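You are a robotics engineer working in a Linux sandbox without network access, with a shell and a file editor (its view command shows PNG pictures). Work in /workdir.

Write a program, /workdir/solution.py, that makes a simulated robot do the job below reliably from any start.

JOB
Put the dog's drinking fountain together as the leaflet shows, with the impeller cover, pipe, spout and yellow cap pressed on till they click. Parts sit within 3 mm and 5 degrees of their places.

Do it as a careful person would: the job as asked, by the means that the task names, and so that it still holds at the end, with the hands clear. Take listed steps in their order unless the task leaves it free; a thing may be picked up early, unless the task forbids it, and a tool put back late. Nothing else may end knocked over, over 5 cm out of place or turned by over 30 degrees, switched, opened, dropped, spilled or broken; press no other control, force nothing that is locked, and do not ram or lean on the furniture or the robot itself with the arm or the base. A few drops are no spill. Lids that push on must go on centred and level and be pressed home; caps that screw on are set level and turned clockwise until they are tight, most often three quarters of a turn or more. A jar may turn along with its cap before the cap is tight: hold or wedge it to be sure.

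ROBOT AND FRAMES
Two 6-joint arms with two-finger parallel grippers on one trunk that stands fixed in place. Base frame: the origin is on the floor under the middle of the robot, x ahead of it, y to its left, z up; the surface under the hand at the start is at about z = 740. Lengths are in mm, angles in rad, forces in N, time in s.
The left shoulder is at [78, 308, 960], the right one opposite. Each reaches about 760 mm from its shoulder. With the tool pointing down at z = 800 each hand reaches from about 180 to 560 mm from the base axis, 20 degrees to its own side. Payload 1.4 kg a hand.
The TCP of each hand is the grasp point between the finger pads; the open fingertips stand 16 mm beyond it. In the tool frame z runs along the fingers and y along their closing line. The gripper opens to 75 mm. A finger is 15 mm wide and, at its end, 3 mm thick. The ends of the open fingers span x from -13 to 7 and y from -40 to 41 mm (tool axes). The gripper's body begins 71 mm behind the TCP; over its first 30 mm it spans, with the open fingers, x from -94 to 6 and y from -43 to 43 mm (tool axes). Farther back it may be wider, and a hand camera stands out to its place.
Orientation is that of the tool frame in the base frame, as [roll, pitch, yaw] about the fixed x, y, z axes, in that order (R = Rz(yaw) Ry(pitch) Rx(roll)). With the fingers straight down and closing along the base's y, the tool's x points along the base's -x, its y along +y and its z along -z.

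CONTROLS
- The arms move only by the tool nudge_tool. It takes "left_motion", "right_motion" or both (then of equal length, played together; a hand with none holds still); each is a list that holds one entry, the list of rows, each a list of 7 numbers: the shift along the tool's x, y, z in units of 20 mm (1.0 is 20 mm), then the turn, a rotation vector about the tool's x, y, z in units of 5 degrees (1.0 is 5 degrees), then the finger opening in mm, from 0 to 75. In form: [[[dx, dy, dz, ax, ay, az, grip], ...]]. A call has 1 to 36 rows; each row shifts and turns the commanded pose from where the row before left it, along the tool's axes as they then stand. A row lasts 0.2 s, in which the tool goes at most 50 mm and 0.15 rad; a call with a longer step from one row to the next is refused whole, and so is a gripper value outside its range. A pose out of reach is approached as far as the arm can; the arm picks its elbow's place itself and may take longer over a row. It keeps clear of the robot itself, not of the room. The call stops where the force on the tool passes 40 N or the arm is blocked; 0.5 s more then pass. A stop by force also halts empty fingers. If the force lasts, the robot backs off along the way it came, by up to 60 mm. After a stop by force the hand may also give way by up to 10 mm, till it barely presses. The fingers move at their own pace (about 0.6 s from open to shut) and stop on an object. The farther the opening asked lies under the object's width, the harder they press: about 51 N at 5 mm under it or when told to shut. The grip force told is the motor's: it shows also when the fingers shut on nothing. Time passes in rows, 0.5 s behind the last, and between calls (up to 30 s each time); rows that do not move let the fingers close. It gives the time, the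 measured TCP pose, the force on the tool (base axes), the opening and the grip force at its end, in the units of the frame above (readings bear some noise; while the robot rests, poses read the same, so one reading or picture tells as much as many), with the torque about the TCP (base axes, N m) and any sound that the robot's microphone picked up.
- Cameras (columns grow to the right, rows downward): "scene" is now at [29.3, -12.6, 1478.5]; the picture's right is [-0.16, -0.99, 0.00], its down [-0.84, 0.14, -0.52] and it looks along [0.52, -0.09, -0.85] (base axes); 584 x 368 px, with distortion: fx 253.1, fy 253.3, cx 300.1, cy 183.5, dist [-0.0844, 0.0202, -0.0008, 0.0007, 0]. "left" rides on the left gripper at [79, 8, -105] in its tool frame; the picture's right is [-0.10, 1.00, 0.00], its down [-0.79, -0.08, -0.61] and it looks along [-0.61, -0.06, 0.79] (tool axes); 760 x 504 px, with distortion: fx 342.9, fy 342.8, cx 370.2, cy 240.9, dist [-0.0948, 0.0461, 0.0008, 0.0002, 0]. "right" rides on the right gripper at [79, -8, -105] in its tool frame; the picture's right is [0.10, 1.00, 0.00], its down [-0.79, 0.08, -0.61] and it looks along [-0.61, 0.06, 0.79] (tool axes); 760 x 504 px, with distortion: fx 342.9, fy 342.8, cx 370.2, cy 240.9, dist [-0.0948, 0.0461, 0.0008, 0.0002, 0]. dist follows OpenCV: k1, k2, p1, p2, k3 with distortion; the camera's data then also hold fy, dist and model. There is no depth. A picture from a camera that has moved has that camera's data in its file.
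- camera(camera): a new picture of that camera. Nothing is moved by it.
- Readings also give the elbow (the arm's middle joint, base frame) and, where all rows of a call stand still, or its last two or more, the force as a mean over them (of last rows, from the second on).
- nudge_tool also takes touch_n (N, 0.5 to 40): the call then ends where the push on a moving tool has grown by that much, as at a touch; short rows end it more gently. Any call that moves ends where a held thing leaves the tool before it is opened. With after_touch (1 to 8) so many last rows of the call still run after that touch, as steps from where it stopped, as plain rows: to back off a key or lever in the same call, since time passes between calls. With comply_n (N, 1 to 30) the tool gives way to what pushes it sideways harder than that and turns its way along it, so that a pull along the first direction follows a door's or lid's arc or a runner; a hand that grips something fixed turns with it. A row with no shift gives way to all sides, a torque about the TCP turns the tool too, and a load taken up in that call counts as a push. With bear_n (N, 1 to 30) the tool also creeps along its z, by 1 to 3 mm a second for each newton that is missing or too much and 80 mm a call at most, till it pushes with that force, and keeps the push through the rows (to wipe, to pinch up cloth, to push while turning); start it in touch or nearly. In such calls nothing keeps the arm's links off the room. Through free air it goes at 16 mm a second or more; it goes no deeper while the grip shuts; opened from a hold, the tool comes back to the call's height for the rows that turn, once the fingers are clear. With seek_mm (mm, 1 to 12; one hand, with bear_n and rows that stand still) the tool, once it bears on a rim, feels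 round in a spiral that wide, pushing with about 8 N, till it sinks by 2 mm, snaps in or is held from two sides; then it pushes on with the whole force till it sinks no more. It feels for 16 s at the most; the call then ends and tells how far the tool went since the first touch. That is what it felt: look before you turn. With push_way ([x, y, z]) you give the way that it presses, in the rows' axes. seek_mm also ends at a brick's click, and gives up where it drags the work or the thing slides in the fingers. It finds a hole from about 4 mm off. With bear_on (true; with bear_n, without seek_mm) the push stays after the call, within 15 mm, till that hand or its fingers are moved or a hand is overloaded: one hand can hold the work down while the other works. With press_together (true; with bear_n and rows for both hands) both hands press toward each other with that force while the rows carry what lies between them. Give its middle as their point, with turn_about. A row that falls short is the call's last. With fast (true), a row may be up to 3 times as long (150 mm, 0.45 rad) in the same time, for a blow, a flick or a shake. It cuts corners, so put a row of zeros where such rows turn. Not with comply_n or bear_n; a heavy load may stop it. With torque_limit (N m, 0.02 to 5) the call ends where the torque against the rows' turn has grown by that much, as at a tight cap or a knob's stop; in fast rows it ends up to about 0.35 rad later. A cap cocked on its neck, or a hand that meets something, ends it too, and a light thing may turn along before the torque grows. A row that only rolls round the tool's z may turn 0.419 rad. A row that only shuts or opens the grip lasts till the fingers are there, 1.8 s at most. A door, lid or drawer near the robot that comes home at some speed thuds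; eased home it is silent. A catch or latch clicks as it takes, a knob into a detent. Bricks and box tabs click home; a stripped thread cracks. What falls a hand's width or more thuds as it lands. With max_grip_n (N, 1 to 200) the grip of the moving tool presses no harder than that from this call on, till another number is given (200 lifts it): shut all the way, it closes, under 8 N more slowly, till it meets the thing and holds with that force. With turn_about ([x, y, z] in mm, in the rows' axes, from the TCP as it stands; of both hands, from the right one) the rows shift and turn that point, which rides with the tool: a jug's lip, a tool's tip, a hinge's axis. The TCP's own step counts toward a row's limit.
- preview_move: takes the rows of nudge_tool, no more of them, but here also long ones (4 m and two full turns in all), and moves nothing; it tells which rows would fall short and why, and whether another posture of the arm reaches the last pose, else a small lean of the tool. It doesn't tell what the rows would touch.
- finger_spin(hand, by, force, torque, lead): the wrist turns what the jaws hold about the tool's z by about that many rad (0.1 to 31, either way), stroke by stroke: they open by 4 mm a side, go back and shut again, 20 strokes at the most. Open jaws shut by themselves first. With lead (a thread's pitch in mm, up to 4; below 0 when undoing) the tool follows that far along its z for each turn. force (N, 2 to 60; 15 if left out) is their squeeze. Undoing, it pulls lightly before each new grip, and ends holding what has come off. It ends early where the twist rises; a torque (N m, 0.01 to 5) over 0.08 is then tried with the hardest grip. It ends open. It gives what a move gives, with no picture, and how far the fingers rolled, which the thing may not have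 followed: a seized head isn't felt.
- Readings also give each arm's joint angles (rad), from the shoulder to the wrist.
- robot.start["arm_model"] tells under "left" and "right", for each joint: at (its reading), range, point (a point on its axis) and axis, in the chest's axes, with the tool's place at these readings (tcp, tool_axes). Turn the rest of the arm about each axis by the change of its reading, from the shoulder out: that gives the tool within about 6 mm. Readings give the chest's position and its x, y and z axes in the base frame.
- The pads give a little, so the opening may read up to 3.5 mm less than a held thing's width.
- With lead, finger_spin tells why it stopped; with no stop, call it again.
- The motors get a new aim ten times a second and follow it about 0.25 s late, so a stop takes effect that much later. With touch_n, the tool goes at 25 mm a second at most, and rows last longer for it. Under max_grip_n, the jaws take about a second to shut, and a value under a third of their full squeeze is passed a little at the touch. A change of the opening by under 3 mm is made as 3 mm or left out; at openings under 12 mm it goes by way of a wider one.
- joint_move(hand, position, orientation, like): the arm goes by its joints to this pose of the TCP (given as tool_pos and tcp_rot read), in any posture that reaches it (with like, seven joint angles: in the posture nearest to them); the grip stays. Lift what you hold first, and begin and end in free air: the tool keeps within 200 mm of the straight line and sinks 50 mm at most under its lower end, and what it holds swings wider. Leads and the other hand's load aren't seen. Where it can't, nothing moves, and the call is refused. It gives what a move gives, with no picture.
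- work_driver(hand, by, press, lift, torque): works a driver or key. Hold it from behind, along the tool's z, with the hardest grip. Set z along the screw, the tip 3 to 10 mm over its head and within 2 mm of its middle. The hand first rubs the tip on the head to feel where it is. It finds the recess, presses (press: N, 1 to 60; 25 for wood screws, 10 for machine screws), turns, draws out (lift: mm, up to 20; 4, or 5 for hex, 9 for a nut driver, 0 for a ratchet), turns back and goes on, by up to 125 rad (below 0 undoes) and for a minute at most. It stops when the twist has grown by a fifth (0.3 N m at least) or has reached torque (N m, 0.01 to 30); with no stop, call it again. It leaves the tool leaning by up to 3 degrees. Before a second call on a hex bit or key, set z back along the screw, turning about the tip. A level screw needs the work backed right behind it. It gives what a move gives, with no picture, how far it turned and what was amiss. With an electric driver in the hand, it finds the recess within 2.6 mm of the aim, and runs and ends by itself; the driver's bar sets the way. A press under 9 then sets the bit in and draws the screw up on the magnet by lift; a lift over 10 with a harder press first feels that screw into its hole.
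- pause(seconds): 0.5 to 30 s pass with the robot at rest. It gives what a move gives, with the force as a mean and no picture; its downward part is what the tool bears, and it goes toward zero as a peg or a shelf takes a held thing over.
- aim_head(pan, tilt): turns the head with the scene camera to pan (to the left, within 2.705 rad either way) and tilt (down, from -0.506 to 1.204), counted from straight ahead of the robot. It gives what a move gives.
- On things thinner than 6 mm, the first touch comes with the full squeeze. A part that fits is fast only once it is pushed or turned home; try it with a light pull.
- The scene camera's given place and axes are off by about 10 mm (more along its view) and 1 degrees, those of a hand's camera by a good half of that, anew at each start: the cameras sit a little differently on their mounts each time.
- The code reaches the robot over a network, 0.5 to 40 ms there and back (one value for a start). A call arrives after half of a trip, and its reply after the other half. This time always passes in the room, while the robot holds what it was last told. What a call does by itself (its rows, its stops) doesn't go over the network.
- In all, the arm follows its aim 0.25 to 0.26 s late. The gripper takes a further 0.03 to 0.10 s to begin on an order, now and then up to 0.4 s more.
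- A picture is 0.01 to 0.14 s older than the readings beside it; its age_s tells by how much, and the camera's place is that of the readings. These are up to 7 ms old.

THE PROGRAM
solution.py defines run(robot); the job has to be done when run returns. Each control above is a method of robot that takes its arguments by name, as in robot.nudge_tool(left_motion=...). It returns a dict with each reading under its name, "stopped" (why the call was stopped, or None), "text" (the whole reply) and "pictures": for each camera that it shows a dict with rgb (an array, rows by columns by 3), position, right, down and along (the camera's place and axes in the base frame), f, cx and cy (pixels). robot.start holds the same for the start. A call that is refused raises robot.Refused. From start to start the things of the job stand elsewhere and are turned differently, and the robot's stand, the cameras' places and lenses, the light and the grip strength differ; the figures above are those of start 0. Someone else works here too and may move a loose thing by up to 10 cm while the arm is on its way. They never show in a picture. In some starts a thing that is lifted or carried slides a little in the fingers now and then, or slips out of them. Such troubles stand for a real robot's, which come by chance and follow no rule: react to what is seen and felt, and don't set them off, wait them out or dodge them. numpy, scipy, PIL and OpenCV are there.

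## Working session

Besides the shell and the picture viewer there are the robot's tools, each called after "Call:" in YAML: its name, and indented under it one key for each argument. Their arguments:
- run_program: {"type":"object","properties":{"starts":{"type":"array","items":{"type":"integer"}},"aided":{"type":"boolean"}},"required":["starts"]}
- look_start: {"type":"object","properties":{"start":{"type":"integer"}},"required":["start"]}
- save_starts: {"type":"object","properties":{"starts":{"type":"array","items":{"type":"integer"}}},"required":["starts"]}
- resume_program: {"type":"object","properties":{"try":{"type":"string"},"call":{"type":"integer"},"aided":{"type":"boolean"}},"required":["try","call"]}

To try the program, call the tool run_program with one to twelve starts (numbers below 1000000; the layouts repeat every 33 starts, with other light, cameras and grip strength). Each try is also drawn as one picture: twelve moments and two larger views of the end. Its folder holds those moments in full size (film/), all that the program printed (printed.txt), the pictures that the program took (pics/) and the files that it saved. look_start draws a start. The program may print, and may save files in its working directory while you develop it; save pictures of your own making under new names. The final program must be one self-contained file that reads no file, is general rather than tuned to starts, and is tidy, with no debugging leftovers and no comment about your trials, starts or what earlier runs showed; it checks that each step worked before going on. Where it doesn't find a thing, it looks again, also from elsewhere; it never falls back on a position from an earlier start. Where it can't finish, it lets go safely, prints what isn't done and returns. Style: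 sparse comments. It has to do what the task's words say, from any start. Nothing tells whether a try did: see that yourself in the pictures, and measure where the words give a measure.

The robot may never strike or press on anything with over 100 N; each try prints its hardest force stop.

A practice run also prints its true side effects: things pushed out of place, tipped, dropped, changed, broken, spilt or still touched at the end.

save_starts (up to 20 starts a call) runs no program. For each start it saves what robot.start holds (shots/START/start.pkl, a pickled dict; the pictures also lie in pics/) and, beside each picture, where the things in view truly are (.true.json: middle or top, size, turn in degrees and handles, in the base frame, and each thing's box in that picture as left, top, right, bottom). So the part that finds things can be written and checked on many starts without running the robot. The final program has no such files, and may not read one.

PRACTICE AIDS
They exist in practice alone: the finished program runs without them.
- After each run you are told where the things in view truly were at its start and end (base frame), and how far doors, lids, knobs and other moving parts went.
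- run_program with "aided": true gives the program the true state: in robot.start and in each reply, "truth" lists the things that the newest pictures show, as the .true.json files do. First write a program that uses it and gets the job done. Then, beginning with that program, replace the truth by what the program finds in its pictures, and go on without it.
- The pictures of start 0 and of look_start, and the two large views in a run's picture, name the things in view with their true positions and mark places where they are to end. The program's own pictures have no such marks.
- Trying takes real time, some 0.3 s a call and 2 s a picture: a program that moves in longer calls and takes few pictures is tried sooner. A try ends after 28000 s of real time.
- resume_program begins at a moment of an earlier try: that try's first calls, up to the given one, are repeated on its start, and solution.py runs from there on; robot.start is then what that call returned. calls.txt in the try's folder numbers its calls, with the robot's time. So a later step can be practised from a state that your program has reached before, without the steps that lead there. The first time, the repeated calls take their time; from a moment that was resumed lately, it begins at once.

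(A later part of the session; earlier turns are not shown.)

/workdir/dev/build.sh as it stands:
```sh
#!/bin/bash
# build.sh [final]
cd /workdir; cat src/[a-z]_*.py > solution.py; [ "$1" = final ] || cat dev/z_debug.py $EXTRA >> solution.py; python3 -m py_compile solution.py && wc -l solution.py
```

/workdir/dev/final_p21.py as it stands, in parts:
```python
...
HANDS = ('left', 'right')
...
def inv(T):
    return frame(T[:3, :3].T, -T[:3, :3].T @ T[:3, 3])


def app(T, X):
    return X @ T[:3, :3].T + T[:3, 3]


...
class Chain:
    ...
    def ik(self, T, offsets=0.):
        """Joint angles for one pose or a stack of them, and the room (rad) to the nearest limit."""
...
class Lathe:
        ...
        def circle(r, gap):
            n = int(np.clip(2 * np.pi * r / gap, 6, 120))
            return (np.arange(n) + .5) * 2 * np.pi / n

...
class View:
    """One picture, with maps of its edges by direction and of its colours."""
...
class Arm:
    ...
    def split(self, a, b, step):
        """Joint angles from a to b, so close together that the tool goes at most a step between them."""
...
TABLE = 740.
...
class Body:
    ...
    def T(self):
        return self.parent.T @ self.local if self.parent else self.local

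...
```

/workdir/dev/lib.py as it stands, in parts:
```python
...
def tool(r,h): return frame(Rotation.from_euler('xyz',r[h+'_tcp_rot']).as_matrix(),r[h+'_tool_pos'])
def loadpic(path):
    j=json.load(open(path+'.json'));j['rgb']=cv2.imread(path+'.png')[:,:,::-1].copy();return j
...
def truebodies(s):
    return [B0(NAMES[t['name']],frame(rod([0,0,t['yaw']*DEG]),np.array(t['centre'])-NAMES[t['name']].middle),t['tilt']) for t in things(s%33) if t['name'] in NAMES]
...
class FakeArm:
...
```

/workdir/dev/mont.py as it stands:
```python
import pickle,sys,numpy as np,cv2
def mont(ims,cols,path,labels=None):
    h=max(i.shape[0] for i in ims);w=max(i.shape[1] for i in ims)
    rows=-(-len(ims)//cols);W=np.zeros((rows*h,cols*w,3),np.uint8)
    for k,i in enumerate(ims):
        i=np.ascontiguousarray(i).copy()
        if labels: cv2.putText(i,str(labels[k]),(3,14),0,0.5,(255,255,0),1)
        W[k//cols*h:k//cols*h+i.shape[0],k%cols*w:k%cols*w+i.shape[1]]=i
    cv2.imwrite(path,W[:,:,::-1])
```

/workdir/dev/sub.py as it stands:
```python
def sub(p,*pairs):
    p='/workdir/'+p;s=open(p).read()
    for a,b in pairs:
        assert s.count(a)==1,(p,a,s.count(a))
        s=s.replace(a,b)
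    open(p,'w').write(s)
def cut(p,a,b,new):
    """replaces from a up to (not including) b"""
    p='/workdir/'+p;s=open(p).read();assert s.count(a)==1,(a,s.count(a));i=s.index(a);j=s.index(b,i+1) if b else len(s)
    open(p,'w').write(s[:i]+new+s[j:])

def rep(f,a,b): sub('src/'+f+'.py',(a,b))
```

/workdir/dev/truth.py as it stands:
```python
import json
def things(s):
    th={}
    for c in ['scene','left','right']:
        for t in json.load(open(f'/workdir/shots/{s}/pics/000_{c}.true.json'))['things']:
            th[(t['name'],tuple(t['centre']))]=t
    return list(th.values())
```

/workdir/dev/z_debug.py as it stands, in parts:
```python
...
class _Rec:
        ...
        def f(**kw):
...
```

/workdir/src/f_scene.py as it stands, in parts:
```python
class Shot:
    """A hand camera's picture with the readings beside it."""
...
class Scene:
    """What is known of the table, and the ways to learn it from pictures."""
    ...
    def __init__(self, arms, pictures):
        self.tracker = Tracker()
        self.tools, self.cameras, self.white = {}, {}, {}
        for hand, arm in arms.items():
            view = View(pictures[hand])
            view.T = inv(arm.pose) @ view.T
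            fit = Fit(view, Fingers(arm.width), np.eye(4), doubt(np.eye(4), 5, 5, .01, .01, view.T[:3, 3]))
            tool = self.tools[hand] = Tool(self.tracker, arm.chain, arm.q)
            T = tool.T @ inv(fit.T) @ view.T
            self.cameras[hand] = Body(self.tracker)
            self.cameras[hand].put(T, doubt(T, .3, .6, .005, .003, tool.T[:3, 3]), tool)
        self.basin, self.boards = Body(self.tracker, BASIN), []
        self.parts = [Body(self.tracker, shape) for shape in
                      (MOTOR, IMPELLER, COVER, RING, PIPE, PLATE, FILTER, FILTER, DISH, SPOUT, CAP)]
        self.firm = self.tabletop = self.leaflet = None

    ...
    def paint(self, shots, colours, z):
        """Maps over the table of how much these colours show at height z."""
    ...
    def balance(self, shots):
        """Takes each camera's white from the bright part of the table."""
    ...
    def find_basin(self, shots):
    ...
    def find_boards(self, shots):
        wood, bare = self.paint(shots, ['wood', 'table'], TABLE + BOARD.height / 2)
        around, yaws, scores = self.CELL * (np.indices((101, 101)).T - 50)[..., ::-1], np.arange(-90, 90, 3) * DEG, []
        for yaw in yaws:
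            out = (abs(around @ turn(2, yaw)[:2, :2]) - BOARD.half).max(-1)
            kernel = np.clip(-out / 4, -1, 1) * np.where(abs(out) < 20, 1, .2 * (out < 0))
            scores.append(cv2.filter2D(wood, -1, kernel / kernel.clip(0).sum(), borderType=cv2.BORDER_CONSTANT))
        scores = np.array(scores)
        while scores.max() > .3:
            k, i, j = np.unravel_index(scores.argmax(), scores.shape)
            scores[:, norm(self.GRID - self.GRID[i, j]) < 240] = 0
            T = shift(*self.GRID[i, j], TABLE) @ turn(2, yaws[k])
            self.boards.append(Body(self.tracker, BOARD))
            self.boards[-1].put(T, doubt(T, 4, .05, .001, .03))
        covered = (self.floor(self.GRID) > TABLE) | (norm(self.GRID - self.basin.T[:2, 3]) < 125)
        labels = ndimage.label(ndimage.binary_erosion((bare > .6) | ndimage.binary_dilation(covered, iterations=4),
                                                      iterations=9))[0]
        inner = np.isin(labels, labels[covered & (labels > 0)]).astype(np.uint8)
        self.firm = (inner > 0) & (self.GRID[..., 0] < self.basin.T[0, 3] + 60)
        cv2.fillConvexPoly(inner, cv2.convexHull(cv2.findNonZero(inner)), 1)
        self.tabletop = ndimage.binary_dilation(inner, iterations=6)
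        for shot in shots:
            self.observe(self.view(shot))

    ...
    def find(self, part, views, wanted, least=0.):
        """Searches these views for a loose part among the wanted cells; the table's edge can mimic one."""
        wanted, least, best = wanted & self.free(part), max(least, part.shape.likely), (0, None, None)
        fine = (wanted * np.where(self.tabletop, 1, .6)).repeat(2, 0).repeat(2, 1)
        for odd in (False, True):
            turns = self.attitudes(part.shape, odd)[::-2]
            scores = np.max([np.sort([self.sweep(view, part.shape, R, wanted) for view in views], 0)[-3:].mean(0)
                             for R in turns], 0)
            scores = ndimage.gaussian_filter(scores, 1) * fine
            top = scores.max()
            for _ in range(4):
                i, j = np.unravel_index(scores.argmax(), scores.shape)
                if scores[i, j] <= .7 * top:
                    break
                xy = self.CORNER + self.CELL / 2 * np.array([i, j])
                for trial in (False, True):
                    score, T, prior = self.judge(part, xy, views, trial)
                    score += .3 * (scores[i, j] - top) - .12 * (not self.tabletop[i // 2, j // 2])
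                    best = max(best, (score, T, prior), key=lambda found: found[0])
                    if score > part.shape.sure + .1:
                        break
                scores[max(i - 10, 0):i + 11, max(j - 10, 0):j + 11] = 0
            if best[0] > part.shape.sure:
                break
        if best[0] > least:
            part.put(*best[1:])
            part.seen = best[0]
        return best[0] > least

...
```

```bash
cd /workdir && nproc && cat > dev/t106.py <<'E'
from lib import *
from multiprocessing import Pool
def one(d):
    cv2.setNumThreads(1)
    s=int(d.split('start')[-1])
    st=pickle.load(open(f'/workdir/shots/{s%33}/start.pkl','rb'));M={}
    for h in HANDS: M[h]=inv(tool(st,h))@View(st['pictures'][h]).T
    def shot(f,w):
        h=f[:-4].split('_')[-1];p=loadpic(f[:-4]);return h,p,View(p).T@inv(M[h]),w
    fs=[f for f in sorted(glob.glob(d+'/pics/*.png')) if 'scene' not in f][:10]
    out=[shot(f,75 if '/000_' in f else 0) for f in fs]
    arms={h:FakeArm(st,h,[o for o in out if o[0]==h][0][2]) for h in HANDS}
    sc=Scene(arms,{h:[o for o in out if o[0]==h][0][1] for h in HANDS})
    shots=[Shot(h,p,arms[h].chain.ik(T)[0],w) for h,p,T,w in out]
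    sc.balance(shots);sc.find_basin(shots);sc.find_boards(shots)
    w,b=sc.paint(shots,['wood','table'],TABLE+4.5)
    im=(np.dstack([b*.7+w,b*.7+.6*w,b*.7]).clip(0,1)*255).astype(np.uint8)
    e=sc.tabletop&~ndimage.binary_erosion(sc.tabletop);im[e]=(255,0,0)
    for t in truebodies(s):
        c=((app(t.T,t.shape.middle)[:2]-sc.CORNER)/4).astype(int);cv2.circle(im,(int(c[1]),int(c[0])),2,(0,0,255),-1)
    return im[::-1,::-1]
if __name__=='__main__':
    ds=sorted(glob.glob('runs/052_*')+glob.glob('runs/051_*')+glob.glob('runs/048_*'))
    with Pool(8) as p: ims=p.map(one,ds)
    mont(ims,4,'out/a.png',[d[-4:] for d in ds])
E
OMP_NUM_THREADS=1 python3 dev/t106.py
```

```text
2
```

View /workdir/out/a.png

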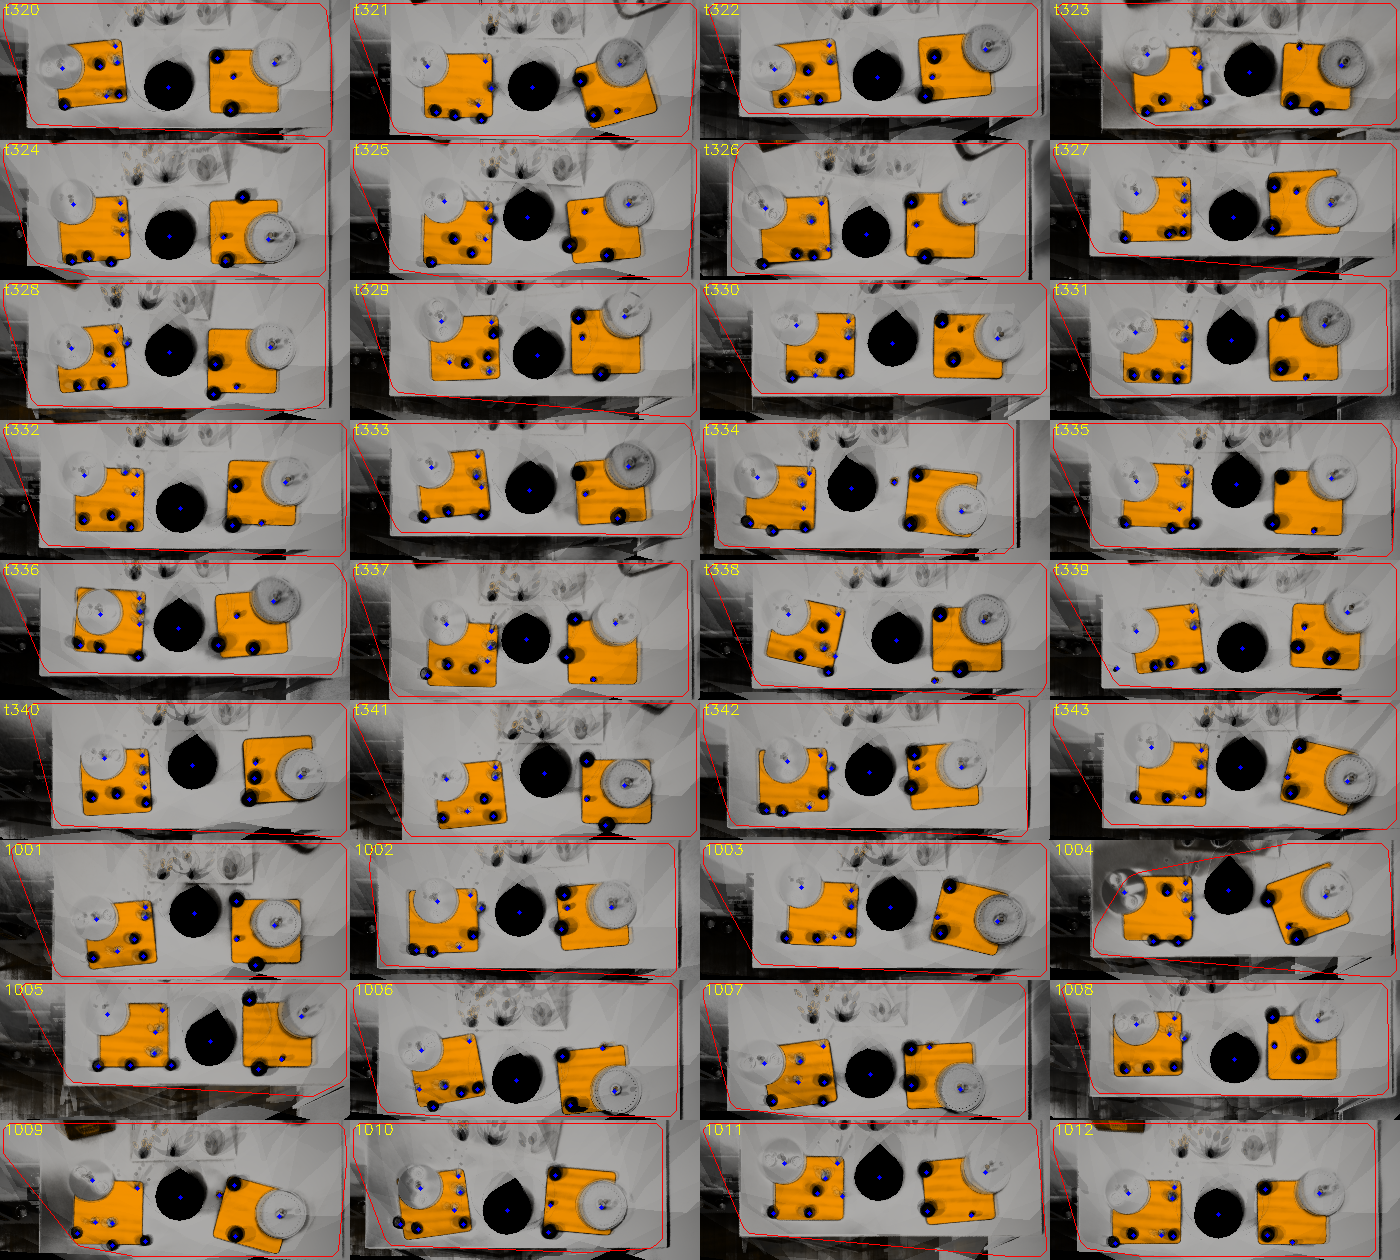

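```bash
cd /workdir/dev && cat > p23.py <<'E'
from sub import *
rep('f_scene', "self.firm = self.tabletop = self.leaflet = None", "self.firm = self.brink = self.leaflet = None")
rep('f_scene', """        inner = np.isin(labels, labels[covered & (labels > 0)]).astype(np.uint8)
        self.firm = (inner > 0) & (self.GRID[..., 0] < self.basin.T[0, 3] + 60)
        cv2.fillConvexPoly(inner, cv2.convexHull(cv2.findNonZero(inner)), 1)
        self.tabletop = ndimage.binary_dilation(inner, iterations=6)
""", """        inner, x = np.isin(labels, labels[covered & (labels > 0)]), self.GRID[..., 0]
        self.firm = inner & (x < self.basin.T[0, 3] + 60)
        self.brink = x < np.median(x[inner.argmax(0)[covered.any(0)], 0]) - 20
""")
rep('f_scene', "np.where(self.tabletop, 1, .6)", "(1 - .4 * self.brink)")
rep('f_scene', ".12 * (not self.tabletop[i // 2, j // 2])", ".12 * self.brink[i // 2, j // 2]")
E
python3 p23.py && cd .. && sed -i 's/e=sc.tabletop&~ndimage.binary_erosion(sc.tabletop)/e=sc.brink\&~ndimage.binary_erosion(sc.brink,border_value=1)/;s/Pool(8)/Pool(2)/' dev/t106.py && OMP_NUM_THREADS=1 python3 dev/t106.py
```

```text
(no output)
```

View /workdir/out/a.png

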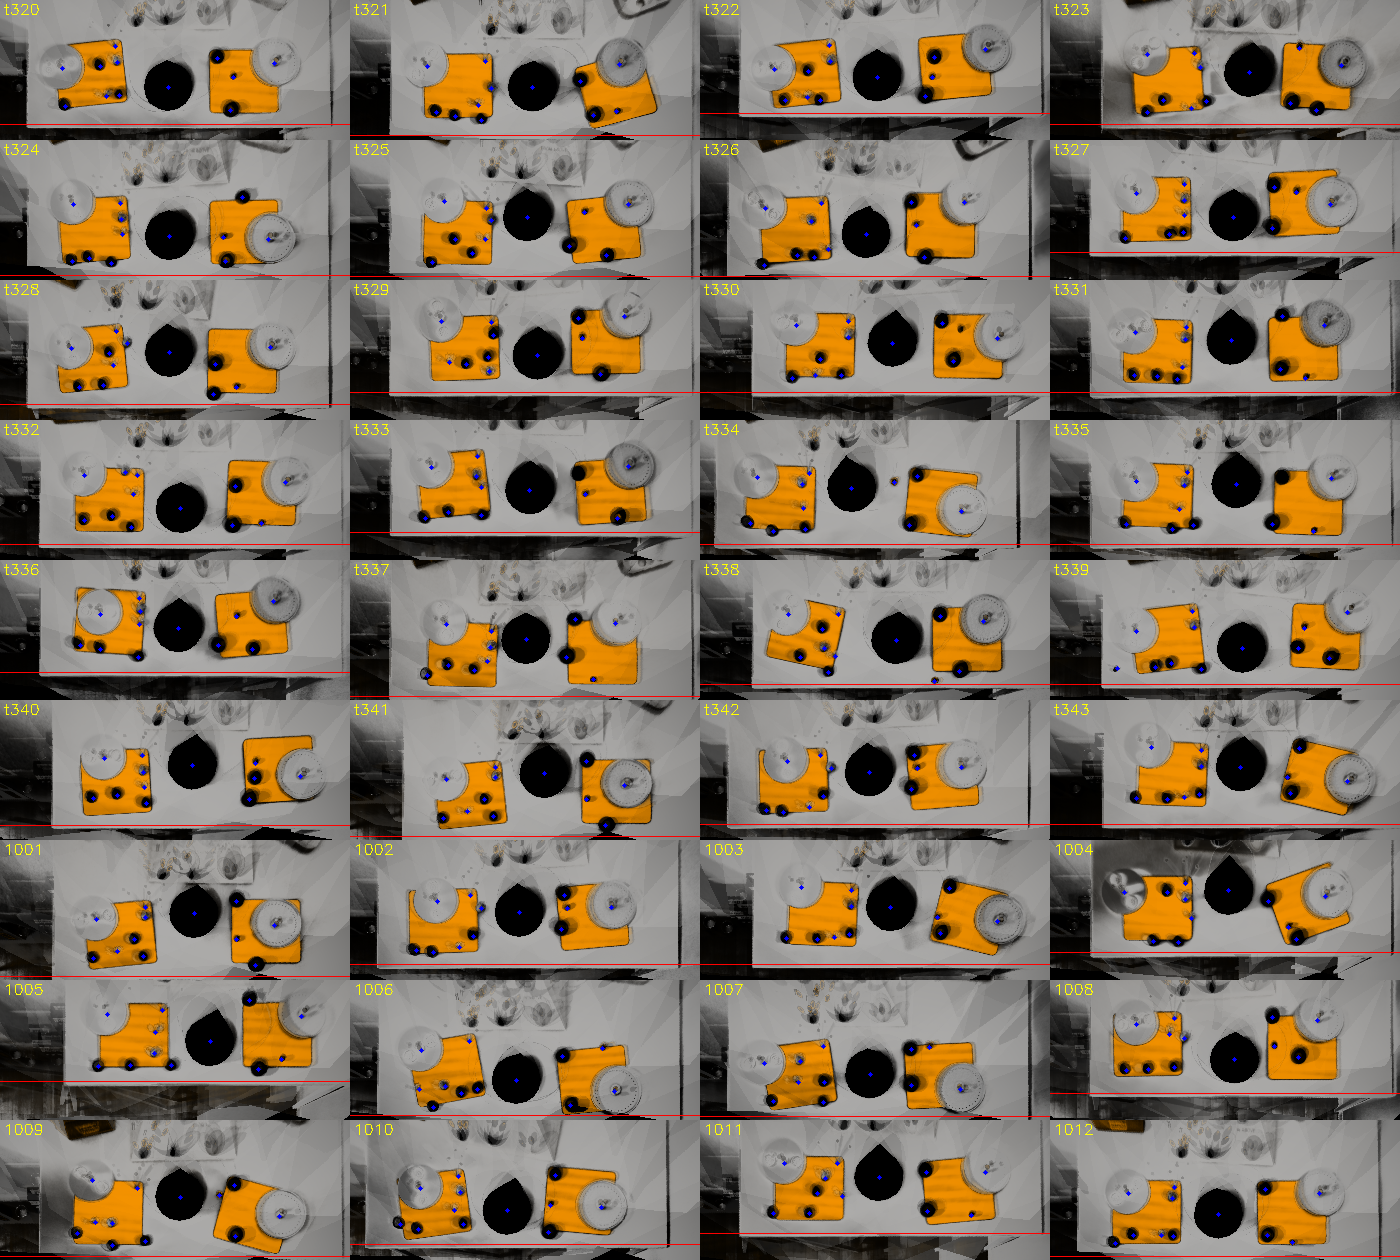

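```bash
cd /workdir && cp -r src dev/src_p23 && bash dev/build.sh && awk 'length > 120' src/*.py | wc -l
```

```text
2113 solution.py
0
```

Call:
run_program:
  starts: [1013,1014,1015,1016,1017,1018,1019,1020,1021,1022,1023,1024]

```text
start 1013: the program ran to its end; ended at 436 s after 417 calls; force stops 0; side effects: none; picture: runs/054_start1013/film.png
truly, at the start (base frame, mm): fountain basin middle [411.0, -34.0, 786.0], turned 44.0 degrees; pump motor middle [379.0, 161.0, 763.0], turned -84.0 degrees; pump impeller middle [374.0, 212.0, 763.0], turned -128.0 degrees; foam ring middle [318.0, -282.0, 761.0], turned 97.0 degrees; filter plate middle [487.0, 389.0, 761.0], turned 103.0 degrees; carbon filter middle [335.0, 379.0, 758.0], turned -43.0 degrees; carbon filter middle [494.0, 239.0, 758.0], turned -111.0 degrees; drinking dish middle [507.0, -458.0, 760.0], turned -110.0 degrees; impeller cover middle [509.0, 170.0, 764.0], turned -84.0 degrees; riser pipe middle [574.0, 177.0, 788.0], turned -84.0 degrees; dome spout middle [527.0, -231.0, 763.0], turned -90.0 degrees; spout cap middle [451.0, -294.0, 757.0], turned -33.0 degrees; drying board middle [433.0, -336.0, 744.0], turned -90.0 degrees; drying board middle [463.0, 276.0, 744.0], turned -84.0 degrees; leaflet middle [740.0, -65.0, 873.0], turned -89.0 degrees
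truly, at the end (base frame, mm): fountain basin middle [411.0, -34.0, 786.0], turned 44.0 degrees; filter plate middle [410.0, -34.0, 818.0], turned 48.0 degrees; carbon filter middle [376.0, -72.0, 819.0], turned -154.0 degrees; carbon filter middle [445.0, 5.0, 819.0], turned -135.0 degrees; drinking dish middle [411.0, -34.0, 839.0], turned 9.0 degrees; riser pipe middle [410.0, -34.0, 830.0], turned -105.0 degrees; dome spout middle [410.0, -34.0, 870.0], turned -147.0 degrees; spout cap middle [410.0, -34.0, 884.0], turned -29.0 degrees; drying board middle [433.0, -336.0, 744.0], turned -90.0 degrees; drying board middle [463.0, 276.0, 744.0], turned -84.0 degrees

start 1014: the program ran to its end; ended at 422 s after 417 calls; force stops 0; side effects: none; picture: runs/054_start1014/film.png
truly, at the start (base frame, mm): fountain basin middle [408.0, -91.0, 786.0], turned -84.0 degrees; pump motor middle [279.0, 113.0, 760.0], turned 100.0 degrees; pump impeller middle [339.0, 127.0, 763.0], turned 0.0 degrees; foam ring middle [297.0, -333.0, 761.0], turned -173.0 degrees; filter plate middle [494.0, 331.0, 761.0], turned 141.0 degrees; carbon filter middle [310.0, 294.0, 758.0], turned -89.0 degrees; carbon filter middle [293.0, 218.0, 758.0], turned -107.0 degrees; drinking dish middle [501.0, -440.0, 762.0], turned 17.0 degrees; impeller cover middle [404.0, 72.0, 764.0], turned 60.0 degrees; riser pipe middle [514.0, 97.0, 788.0], turned -89.0 degrees; dome spout middle [434.0, -283.0, 763.0], turned 120.0 degrees; spout cap middle [312.0, -429.0, 757.0], turned 158.0 degrees; drying board middle [412.0, 205.0, 744.0], turned -89.0 degrees; drying board middle [399.0, -423.0, 744.0], turned -74.0 degrees; leaflet middle [702.0, -81.0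, 873.0], turned -90.0 degrees
truly, at the end (base frame, mm): fountain basin middle [408.0, -91.0, 786.0], turned -84.0 degrees; filter plate middle [408.0, -91.0, 818.0], turned 84.0 degrees; carbon filter middle [414.0, -39.0, 819.0], turned -130.0 degrees; drinking dish middle [408.0, -91.0, 839.0], turned 97.0 degrees; riser pipe middle [408.0, -91.0, 830.0], turned -121.0 degrees; dome spout middle [408.0, -91.0, 870.0], turned -163.0 degrees; spout cap middle [408.0, -91.0, 884.0], turned -140.0 degrees; drying board middle [399.0, -423.0, 744.0], turned -74.0 degrees; drying board middle [412.0, 205.0, 744.0], turned -89.0 degrees

start 1015: the program ran to its end; ended at 415 s after 401 calls; force stops 0; side effects: none; picture: runs/054_start1015/film.png
truly, at the start (base frame, mm): fountain basin middle [451.0, -70.0, 786.0], turned -77.0 degrees; pump motor middle [472.0, 206.0, 763.0], turned -171.0 degrees; pump impeller middle [370.0, 211.0, 763.0], turned 14.0 degrees; foam ring middle [374.0, -261.0, 761.0], turned 119.0 degrees; filter plate middle [483.0, 343.0, 761.0], turned 98.0 degrees; carbon filter middle [356.0, 298.0, 758.0], turned -83.0 degrees; carbon filter middle [359.0, 158.0, 758.0], turned -177.0 degrees; drinking dish middle [562.0, -504.0, 760.0], turned 22.0 degrees; impeller cover middle [514.0, 115.0, 764.0], turned -83.0 degrees; riser pipe middle [578.0, 123.0, 788.0], turned -83.0 degrees; dome spout middle [528.0, -299.0, 763.0], turned -115.0 degrees; spout cap middle [449.0, -290.0, 757.0], turned 159.0 degrees; drying board middle [466.0, 220.0, 744.0], turned -83.0 degrees; drying board middle [495.0, -380.0, 744.0], turned -85.0 degrees
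truly, at the end (base frame, mm): fountain basin middle [451.0, -70.0, 786.0], turned -77.0 degrees; filter plate middle [451.0, -69.0, 818.0], turned 59.0 degrees; carbon filter middle [479.0, -25.0, 819.0], turned -124.0 degrees; drinking dish middle [451.0, -70.0, 839.0], turned 83.0 degrees; riser pipe middle [451.0, -70.0, 830.0], turned -118.0 degrees; dome spout middle [451.0, -70.0, 870.0], turned -94.0 degrees; spout cap middle [451.0, -70.0, 884.0], turned -156.0 degrees; drying board middle [495.0, -380.0, 744.0], turned -85.0 degrees; drying board middle [466.0, 220.0, 744.0], turned -83.0 degrees

start 1016: the program ran to its end; ended at 682 s after 718 calls; force stops 0; side effects: none; picture: runs/054_start1016/film.png
truly, at the start (base frame, mm): fountain basin middle [468.0, -157.0, 786.0], turned -174.0 degrees; pump motor middle [353.0, 12.0, 760.0], turned 146.0 degrees; pump impeller middle [326.0, 74.0, 763.0], turned -169.0 degrees; foam ring middle [346.0, -324.0, 761.0], turned 40.0 degrees; filter plate middle [542.0, 250.0, 761.0], turned -41.0 degrees; carbon filter middle [311.0, 250.0, 758.0], turned -90.0 degrees; carbon filter middle [356.0, 184.0, 758.0], turned 49.0 degrees; drinking dish middle [497.0, -527.0, 762.0], turned -62.0 degrees; impeller cover middle [491.0, 36.0, 764.0], turned 73.0 degrees; riser pipe middle [545.0, 61.0, 788.0], turned -86.0 degrees; dome spout middle [319.0, -425.0, 761.0], turned 89.0 degrees; drying board middle [452.0, -426.0, 744.0], turned -93.0 degrees; drying board middle [439.0, 165.0, 744.0], turned -86.0 degrees; leaflet middle [728.0, -147.0, 873.0], turned -92.0 degrees
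truly, at the end (base frame, mm): fountain basin middle [468.0, -157.0, 786.0], turned -174.0 degrees; filter plate middle [469.0, -157.0, 818.0], turned -71.0 degrees; carbon filter middle [311.0, 250.0, 758.0], turned -90.0 degrees; carbon filter middle [517.0, -182.0, 822.0], turned -65.0 degrees; drinking dish middle [497.0, -527.0, 762.0], turned -62.0 degrees; riser pipe middle [469.0, -156.0, 830.0], turned -100.0 degrees; dome spout middle [319.0, -425.0, 761.0], turned 89.0 degrees; spout cap middle [565.0, -359.0, 757.0], turned -119.0 degrees; drying board middle [452.0, -426.0, 744.0], turned -93.0 degrees; drying board middle [439.0, 165.0, 744.0], turned -86.0 degrees
Stopped (carbon filter: it does not go home). Not put on: carbon filter, carbon filter, dish, spout, yellow cap

start 1017: the program ran to its end; ended at 395 s after 391 calls; force stops 0; side effects: none; picture: runs/054_start1017/film.png
truly, at the start (base frame, mm): fountain basin middle [375.0, -40.0, 786.0], turned -57.0 degrees; pump motor middle [267.0, 192.0, 760.0], turned -46.0 degrees; pump impeller middle [381.0, 148.0, 763.0], turned -86.0 degrees; foam ring middle [274.0, -264.0, 761.0], turned -103.0 degrees; filter plate middle [502.0, 345.0, 761.0], turned 16.0 degrees; carbon filter middle [275.0, 349.0, 758.0], turned 136.0 degrees; carbon filter middle [288.0, 283.0, 758.0], turned -2.0 degrees; drinking dish middle [362.0, -436.0, 762.0], turned -175.0 degrees; impeller cover middle [441.0, 152.0, 764.0], turned -86.0 degrees; riser pipe middle [505.0, 157.0, 788.0], turned -86.0 degrees; dome spout middle [528.0, -329.0, 760.0], turned 68.0 degrees; spout cap middle [370.0, -254.0, 757.0], turned -30.0 degrees; drying board middle [398.0, 259.0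, 744.0], turned -86.0 degrees; drying board middle [390.0, -338.0, 744.0], turned -89.0 degrees; leaflet middle [670.0, -58.0, 873.0], turned -86.0 degrees
truly, at the end (base frame, mm): fountain basin middle [375.0, -40.0, 786.0], turned -57.0 degrees; filter plate middle [376.0, -40.0, 818.0], turned -28.0 degrees; carbon filter middle [329.0, -15.0, 819.0], turned 70.0 degrees; carbon filter middle [423.0, -64.0, 819.0], turned 8.0 degrees; drinking dish middle [375.0, -39.0, 839.0], turned -120.0 degrees; riser pipe middle [375.0, -40.0, 830.0], turned -126.0 degrees; dome spout middle [375.0, -40.0, 870.0], turned 100.0 degrees; spout cap middle [375.0, -40.0, 884.0], turned 3.0 degrees; drying board middle [390.0, -338.0, 744.0], turned -89.0 degrees; drying board middle [398.0, 259.0, 744.0], turned -86.0 degrees

start 1018: the program ran to its end; ended at 460 s after 441 calls; force stops 0; side effects: none; picture: runs/054_start1018/film.png
truly, at the start (base frame, mm): fountain basin middle [451.0, -71.0, 786.0], turned -96.0 degrees; pump motor middle [305.0, 150.0, 763.0], turned -93.0 degrees; pump impeller middle [362.0, 96.0, 763.0], turned -91.0 degrees; foam ring middle [333.0, -238.0, 759.0], turned -162.0 degrees; filter plate middle [514.0, 262.0, 761.0], turned -77.0 degrees; carbon filter middle [269.0, 311.0, 758.0], turned 23.0 degrees; carbon filter middle [360.0, 219.0, 758.0], turned -138.0 degrees; drinking dish middle [501.0, -473.0, 760.0], turned -48.0 degrees; impeller cover middle [436.0, 73.0, 764.0], turned -178.0 degrees; riser pipe middle [487.0, 94.0, 788.0], turned -91.0 degrees; dome spout middle [296.0, -388.0, 763.0], turned 163.0 degrees; spout cap middle [469.0, -300.0, 757.0], turned -140.0 degrees;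 drying board middle [389.0, 205.0, 744.0], turned -91.0 degrees; drying board middle [402.0, -376.0, 744.0], turned -84.0 degrees; leaflet middle [684.0, -92.0, 873.0], turned -93.0 degrees
truly, at the end (base frame, mm): fountain basin middle [451.0, -71.0, 786.0], turned -96.0 degrees; filter plate middle [452.0, -70.0, 818.0], turned -112.0 degrees; carbon filter middle [471.0, -23.0, 819.0], turned -160.0 degrees; drinking dish middle [452.0, -72.0, 839.0], turned 10.0 degrees; riser pipe middle [451.0, -71.0, 830.0], turned -101.0 degrees; dome spout middle [451.0, -71.0, 870.0], turned -136.0 degrees; spout cap middle [451.0, -71.0, 884.0], turned -112.0 degrees; drying board middle [402.0, -376.0, 744.0], turned -84.0 degrees; drying board middle [389.0, 205.0, 744.0], turned -91.0 degrees

start 1019: the program ran to its end; ended at 402 s after 396 calls; force stops 0; side effects: none; picture: runs/054_start1019/film.png
truly, at the start (base frame, mm): fountain basin middle [383.0, -25.0, 786.0], turned -83.0 degrees; pump motor middle [291.0, 183.0, 763.0], turned 165.0 degrees; pump impeller middle [320.0, 125.0, 763.0], turned 61.0 degrees; foam ring middle [288.0, -259.0, 760.0], turned -116.0 degrees; filter plate middle [485.0, 378.0, 761.0], turned -129.0 degrees; carbon filter middle [259.0, 383.0, 756.0], turned -51.0 degrees; carbon filter middle [298.0, 250.0, 758.0], turned -86.0 degrees; drinking dish middle [511.0, -418.0, 760.0], turned 121.0 degrees; impeller cover middle [432.0, 193.0, 764.0], turned 175.0 degrees; riser pipe middle [505.0, 153.0, 788.0], turned -86.0 degrees; dome spout middle [508.0, -207.0, 763.0], turned -61.0 degrees; spout cap middle [419.0, -227.0, 757.0], turned -131.0 degrees; drying board middle [398.0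, 256.0, 744.0], turned -86.0 degrees; drying board middle [417.0, -324.0, 744.0], turned -91.0 degrees; leaflet middle [693.0, -44.0, 873.0], turned -98.0 degrees
truly, at the end (base frame, mm): fountain basin middle [383.0, -25.0, 786.0], turned -83.0 degrees; filter plate middle [384.0, -25.0, 818.0], turned -179.0 degrees; carbon filter middle [332.0, -26.0, 819.0], turned -117.0 degrees; carbon filter middle [436.0, -24.0, 819.0], turned -71.0 degrees; drinking dish middle [384.0, -25.0, 839.0], turned -171.0 degrees; riser pipe middle [383.0, -25.0, 830.0], turned -111.0 degrees; dome spout middle [383.0, -25.0, 870.0], turned -115.0 degrees; spout cap middle [383.0, -25.0, 884.0], turned -99.0 degrees; drying board middle [417.0, -324.0, 744.0], turned -91.0 degrees; drying board middle [398.0, 256.0, 744.0], turned -86.0 degrees

start 1020: the program ran to its end; ended at 388 s after 375 calls; force stops 0; side effects: none; picture: runs/054_start1020/film.png
truly, at the start (base frame, mm): fountain basin middle [449.0, -93.0, 786.0], turned 176.0 degrees; pump motor middle [388.0, 104.0, 763.0], turned -89.0 degrees; pump impeller middle [458.0, 101.0, 763.0], turned -89.0 degrees; foam ring middle [406.0, -252.0, 761.0], turned -3.0 degrees; filter plate middle [547.0, 293.0, 761.0], turned 24.0 degrees; carbon filter middle [364.0, 336.0, 758.0], turned -25.0 degrees; carbon filter middle [381.0, 162.0, 758.0], turned 10.0 degrees; drinking dish middle [501.0, -480.0, 762.0], turned -1.0 degrees; impeller cover middle [518.0, 102.0, 764.0], turned -89.0 degrees; riser pipe middle [583.0, 104.0, 788.0], turned -89.0 degrees; dome spout middle [570.0, -257.0, 763.0], turned 133.0 degrees; spout cap middle [549.0, -345.0, 757.0], turned 87.0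 degrees; drying board middle [480.0, 211.0, 744.0], turned -89.0 degrees; drying board middle [505.0, -376.0, 744.0], turned -87.0 degrees
truly, at the end (base frame, mm): fountain basin middle [449.0, -93.0, 786.0], turned 176.0 degrees; filter plate middle [449.0, -93.0, 818.0], turned -12.0 degrees; carbon filter middle [399.0, -82.0, 819.0], turned -71.0 degrees; carbon filter middle [500.0, -104.0, 819.0], turned -27.0 degrees; drinking dish middle [449.0, -93.0, 839.0], turned 42.0 degrees; riser pipe middle [449.0, -93.0, 830.0], turned -110.0 degrees; dome spout middle [449.0, -93.0, 870.0], turned 168.0 degrees; spout cap middle [449.0, -93.0, 884.0], turned 105.0 degrees; drying board middle [505.0, -376.0, 744.0], turned -87.0 degrees; drying board middle [480.0, 211.0, 744.0], turned -89.0 degrees

start 1021: the program ran to its end; ended at 407 s after 401 calls; force stops 0; side effects: none; picture: runs/054_start1021/film.png
truly, at the start (base frame, mm): fountain basin middle [468.0, -38.0, 786.0], turned 92.0 degrees; pump motor middle [465.0, 202.0, 763.0], turned -169.0 degrees; pump impeller middle [418.0, 186.0, 763.0], turned -78.0 degrees; foam ring middle [421.0, -222.0, 761.0], turned -175.0 degrees; filter plate middle [487.0, 353.0, 761.0], turned -163.0 degrees; carbon filter middle [330.0, 323.0, 758.0], turned 30.0 degrees; carbon filter middle [339.0, 225.0, 758.0], turned -96.0 degrees; drinking dish middle [491.0, -443.0, 760.0], turned 73.0 degrees; impeller cover middle [505.0, 130.0, 760.0], turned -172.0 degrees; riser pipe middle [555.0, 173.0, 788.0], turned -84.0 degrees; dome spout middle [301.0, -214.0, 761.0], turned -177.0 degrees; spout cap middle [331.0, -306.0, 757.0], turned 163.0 degrees; drying board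 middle [444.0, 272.0, 744.0], turned -84.0 degrees; drying board middle [434.0, -329.0, 744.0], turned -90.0 degrees; leaflet middle [716.0, 6.0, 873.0], turned -96.0 degrees
truly, at the end (base frame, mm): fountain basin middle [468.0, -38.0, 786.0], turned 92.0 degrees; filter plate middle [467.0, -38.0, 818.0], turned 152.0 degrees; carbon filter middle [422.0, -13.0, 819.0], turned -17.0 degrees; carbon filter middle [513.0, -63.0, 819.0], turned -87.0 degrees; drinking dish middle [468.0, -38.0, 839.0], turned 137.0 degrees; riser pipe middle [468.0, -38.0, 830.0], turned -120.0 degrees; dome spout middle [468.0, -38.0, 870.0], turned 120.0 degrees; spout cap middle [468.0, -38.0, 884.0], turned -172.0 degrees; drying board middle [434.0, -329.0, 744.0], turned -90.0 degrees; drying board middle [444.0, 272.0, 744.0], turned -84.0 degrees

start 1022: the program ran to its end; ended at 447 s after 428 calls; force stops 0; side effects: none; picture: runs/054_start1022/film.png
truly, at the start (base frame, mm): fountain basin middle [457.0, -111.0, 786.0], turned -172.0 degrees; pump motor middle [448.0, 87.0, 763.0], turned 3.0 degrees; pump impeller middle [430.0, 241.0, 763.0], turned -175.0 degrees; foam ring middle [381.0, -362.0, 760.0], turned 37.0 degrees; filter plate middle [593.0, 275.0, 761.0], turned -165.0 degrees; carbon filter middle [421.0, 173.0, 758.0], turned 37.0 degrees; carbon filter middle [538.0, 66.0, 758.0], turned 17.0 degrees; drinking dish middle [612.0, -458.0, 760.0], turned -26.0 degrees; impeller cover middle [392.0, 80.0, 764.0], turned 112.0 degrees; riser pipe middle [589.0, 72.0, 788.0], turned -88.0 degrees; dome spout middle [604.0, -276.0, 763.0], turned -89.0 degrees; spout cap middle [524.0, -291.0, 757.0], turned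 -127.0 degrees; drying board middle [485.0, 178.0, 744.0], turned -88.0 degrees; drying board middle [511.0, -383.0, 744.0], turned -89.0 degrees
truly, at the end (base frame, mm): fountain basin middle [457.0, -111.0, 786.0], turned -172.0 degrees; filter plate middle [458.0, -111.0, 818.0], turned 151.0 degrees; carbon filter middle [504.0, -136.0, 819.0], turned -2.0 degrees; carbon filter middle [413.0, -85.0, 819.0], turned -9.0 degrees; drinking dish middle [458.0, -110.0, 839.0], turned 15.0 degrees; riser pipe middle [457.0, -111.0, 830.0], turned -116.0 degrees; dome spout middle [457.0, -111.0, 870.0], turned -63.0 degrees; spout cap middle [457.0, -111.0, 884.0], turned -60.0 degrees; drying board middle [511.0, -383.0, 744.0], turned -89.0 degrees; drying board middle [485.0, 178.0, 744.0], turned -88.0 degrees

start 1023: the program ran to its end; ended at 398 s after 385 calls; force stops 0; side effects: none; picture: runs/054_start1023/film.png
truly, at the start (base frame, mm): fountain basin middle [507.0, -131.0, 786.0], turned 164.0 degrees; pump motor middle [379.0, 74.0, 763.0], turned 5.0 degrees; pump impeller middle [376.0, 177.0, 763.0], turned 167.0 degrees; foam ring middle [433.0, -373.0, 761.0], turned -26.0 degrees; filter plate middle [579.0, 255.0, 761.0], turned -89.0 degrees; carbon filter middle [365.0, 269.0, 755.0], turned -129.0 degrees; carbon filter middle [440.0, 157.0, 758.0], turned -91.0 degrees; drinking dish middle [525.0, -552.0, 762.0], turned -17.0 degrees; impeller cover middle [530.0, 45.0, 764.0], turned -91.0 degrees; riser pipe middle [595.0, 44.0, 788.0], turned -91.0 degrees; dome spout middle [587.0, -329.0, 763.0], turned -91.0 degrees; drying board middle [491.0, -433.0, 744.0], turned -91.0 degrees; drying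 board middle [497.0, 156.0, 744.0], turned -91.0 degrees
truly, at the end (base frame, mm): fountain basin middle [507.0, -131.0, 786.0], turned 164.0 degrees; filter plate middle [508.0, -131.0, 818.0], turned -134.0 degrees; carbon filter middle [471.0, -167.0, 819.0], turned 157.0 degrees; carbon filter middle [544.0, -93.0, 819.0], turned -116.0 degrees; drinking dish middle [507.0, -131.0, 839.0], turned 35.0 degrees; riser pipe middle [508.0, -131.0, 830.0], turned -103.0 degrees; dome spout middle [508.0, -131.0, 870.0], turned -74.0 degrees; spout cap middle [508.0, -131.0, 884.0], turned -161.0 degrees; drying board middle [491.0, -433.0, 744.0], turned -91.0 degrees; drying board middle [497.0, 156.0, 744.0], turned -91.0 degrees

start 1024: the program ran to its end; ended at 529 s after 515 calls; force stops 0; side effects: none; picture: runs/054_start1024/film.png
truly, at the start (base frame, mm): fountain basin middle [516.0, -87.0, 786.0], turned 70.0 degrees; pump motor middle [361.0, 129.0, 763.0], turned -172.0 degrees; pump impeller middle [410.0, 109.0, 763.0], turned -91.0 degrees; foam ring middle [401.0, -284.0, 761.0], turned 149.0 degrees; filter plate middle [551.0, 298.0, 761.0], turned -67.0 degrees; carbon filter middle [378.0, 301.0, 758.0], turned -92.0 degrees; carbon filter middle [375.0, 211.0, 758.0], turned -92.0 degrees; drinking dish middle [577.0, -459.0, 760.0], turned -96.0 degrees; impeller cover middle [521.0, 98.0, 764.0], turned -178.0 degrees; riser pipe middle [571.0, 95.0, 788.0], turned -92.0 degrees; dome spout middle [612.0, -291.0, 761.0], turned 68.0 degrees; spout cap middle [365.0, -383.0, 757.0], turned -60.0 degrees; drying board middle [475.0, 208.0, 744.0], turned -92.0 degrees; drying board middle [480.0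, -375.0, 744.0], turned -89.0 degrees
truly, at the end (base frame, mm): fountain basin middle [516.0, -87.0, 786.0], turned 70.0 degrees; filter plate middle [517.0, -87.0, 818.0], turned -116.0 degrees; carbon filter middle [541.0, -41.0, 819.0], turned -132.0 degrees; drinking dish middle [517.0, -87.0, 839.0], turned -41.0 degrees; riser pipe middle [517.0, -87.0, 830.0], turned -102.0 degrees; dome spout middle [517.0, -87.0, 870.0], turned 99.0 degrees; spout cap middle [517.0, -87.0, 884.0], turned -15.0 degrees; drying board middle [480.0, -375.0, 744.0], turned -89.0 degrees; drying board middle [475.0, 208.0, 744.0], turned -92.0 degrees
```

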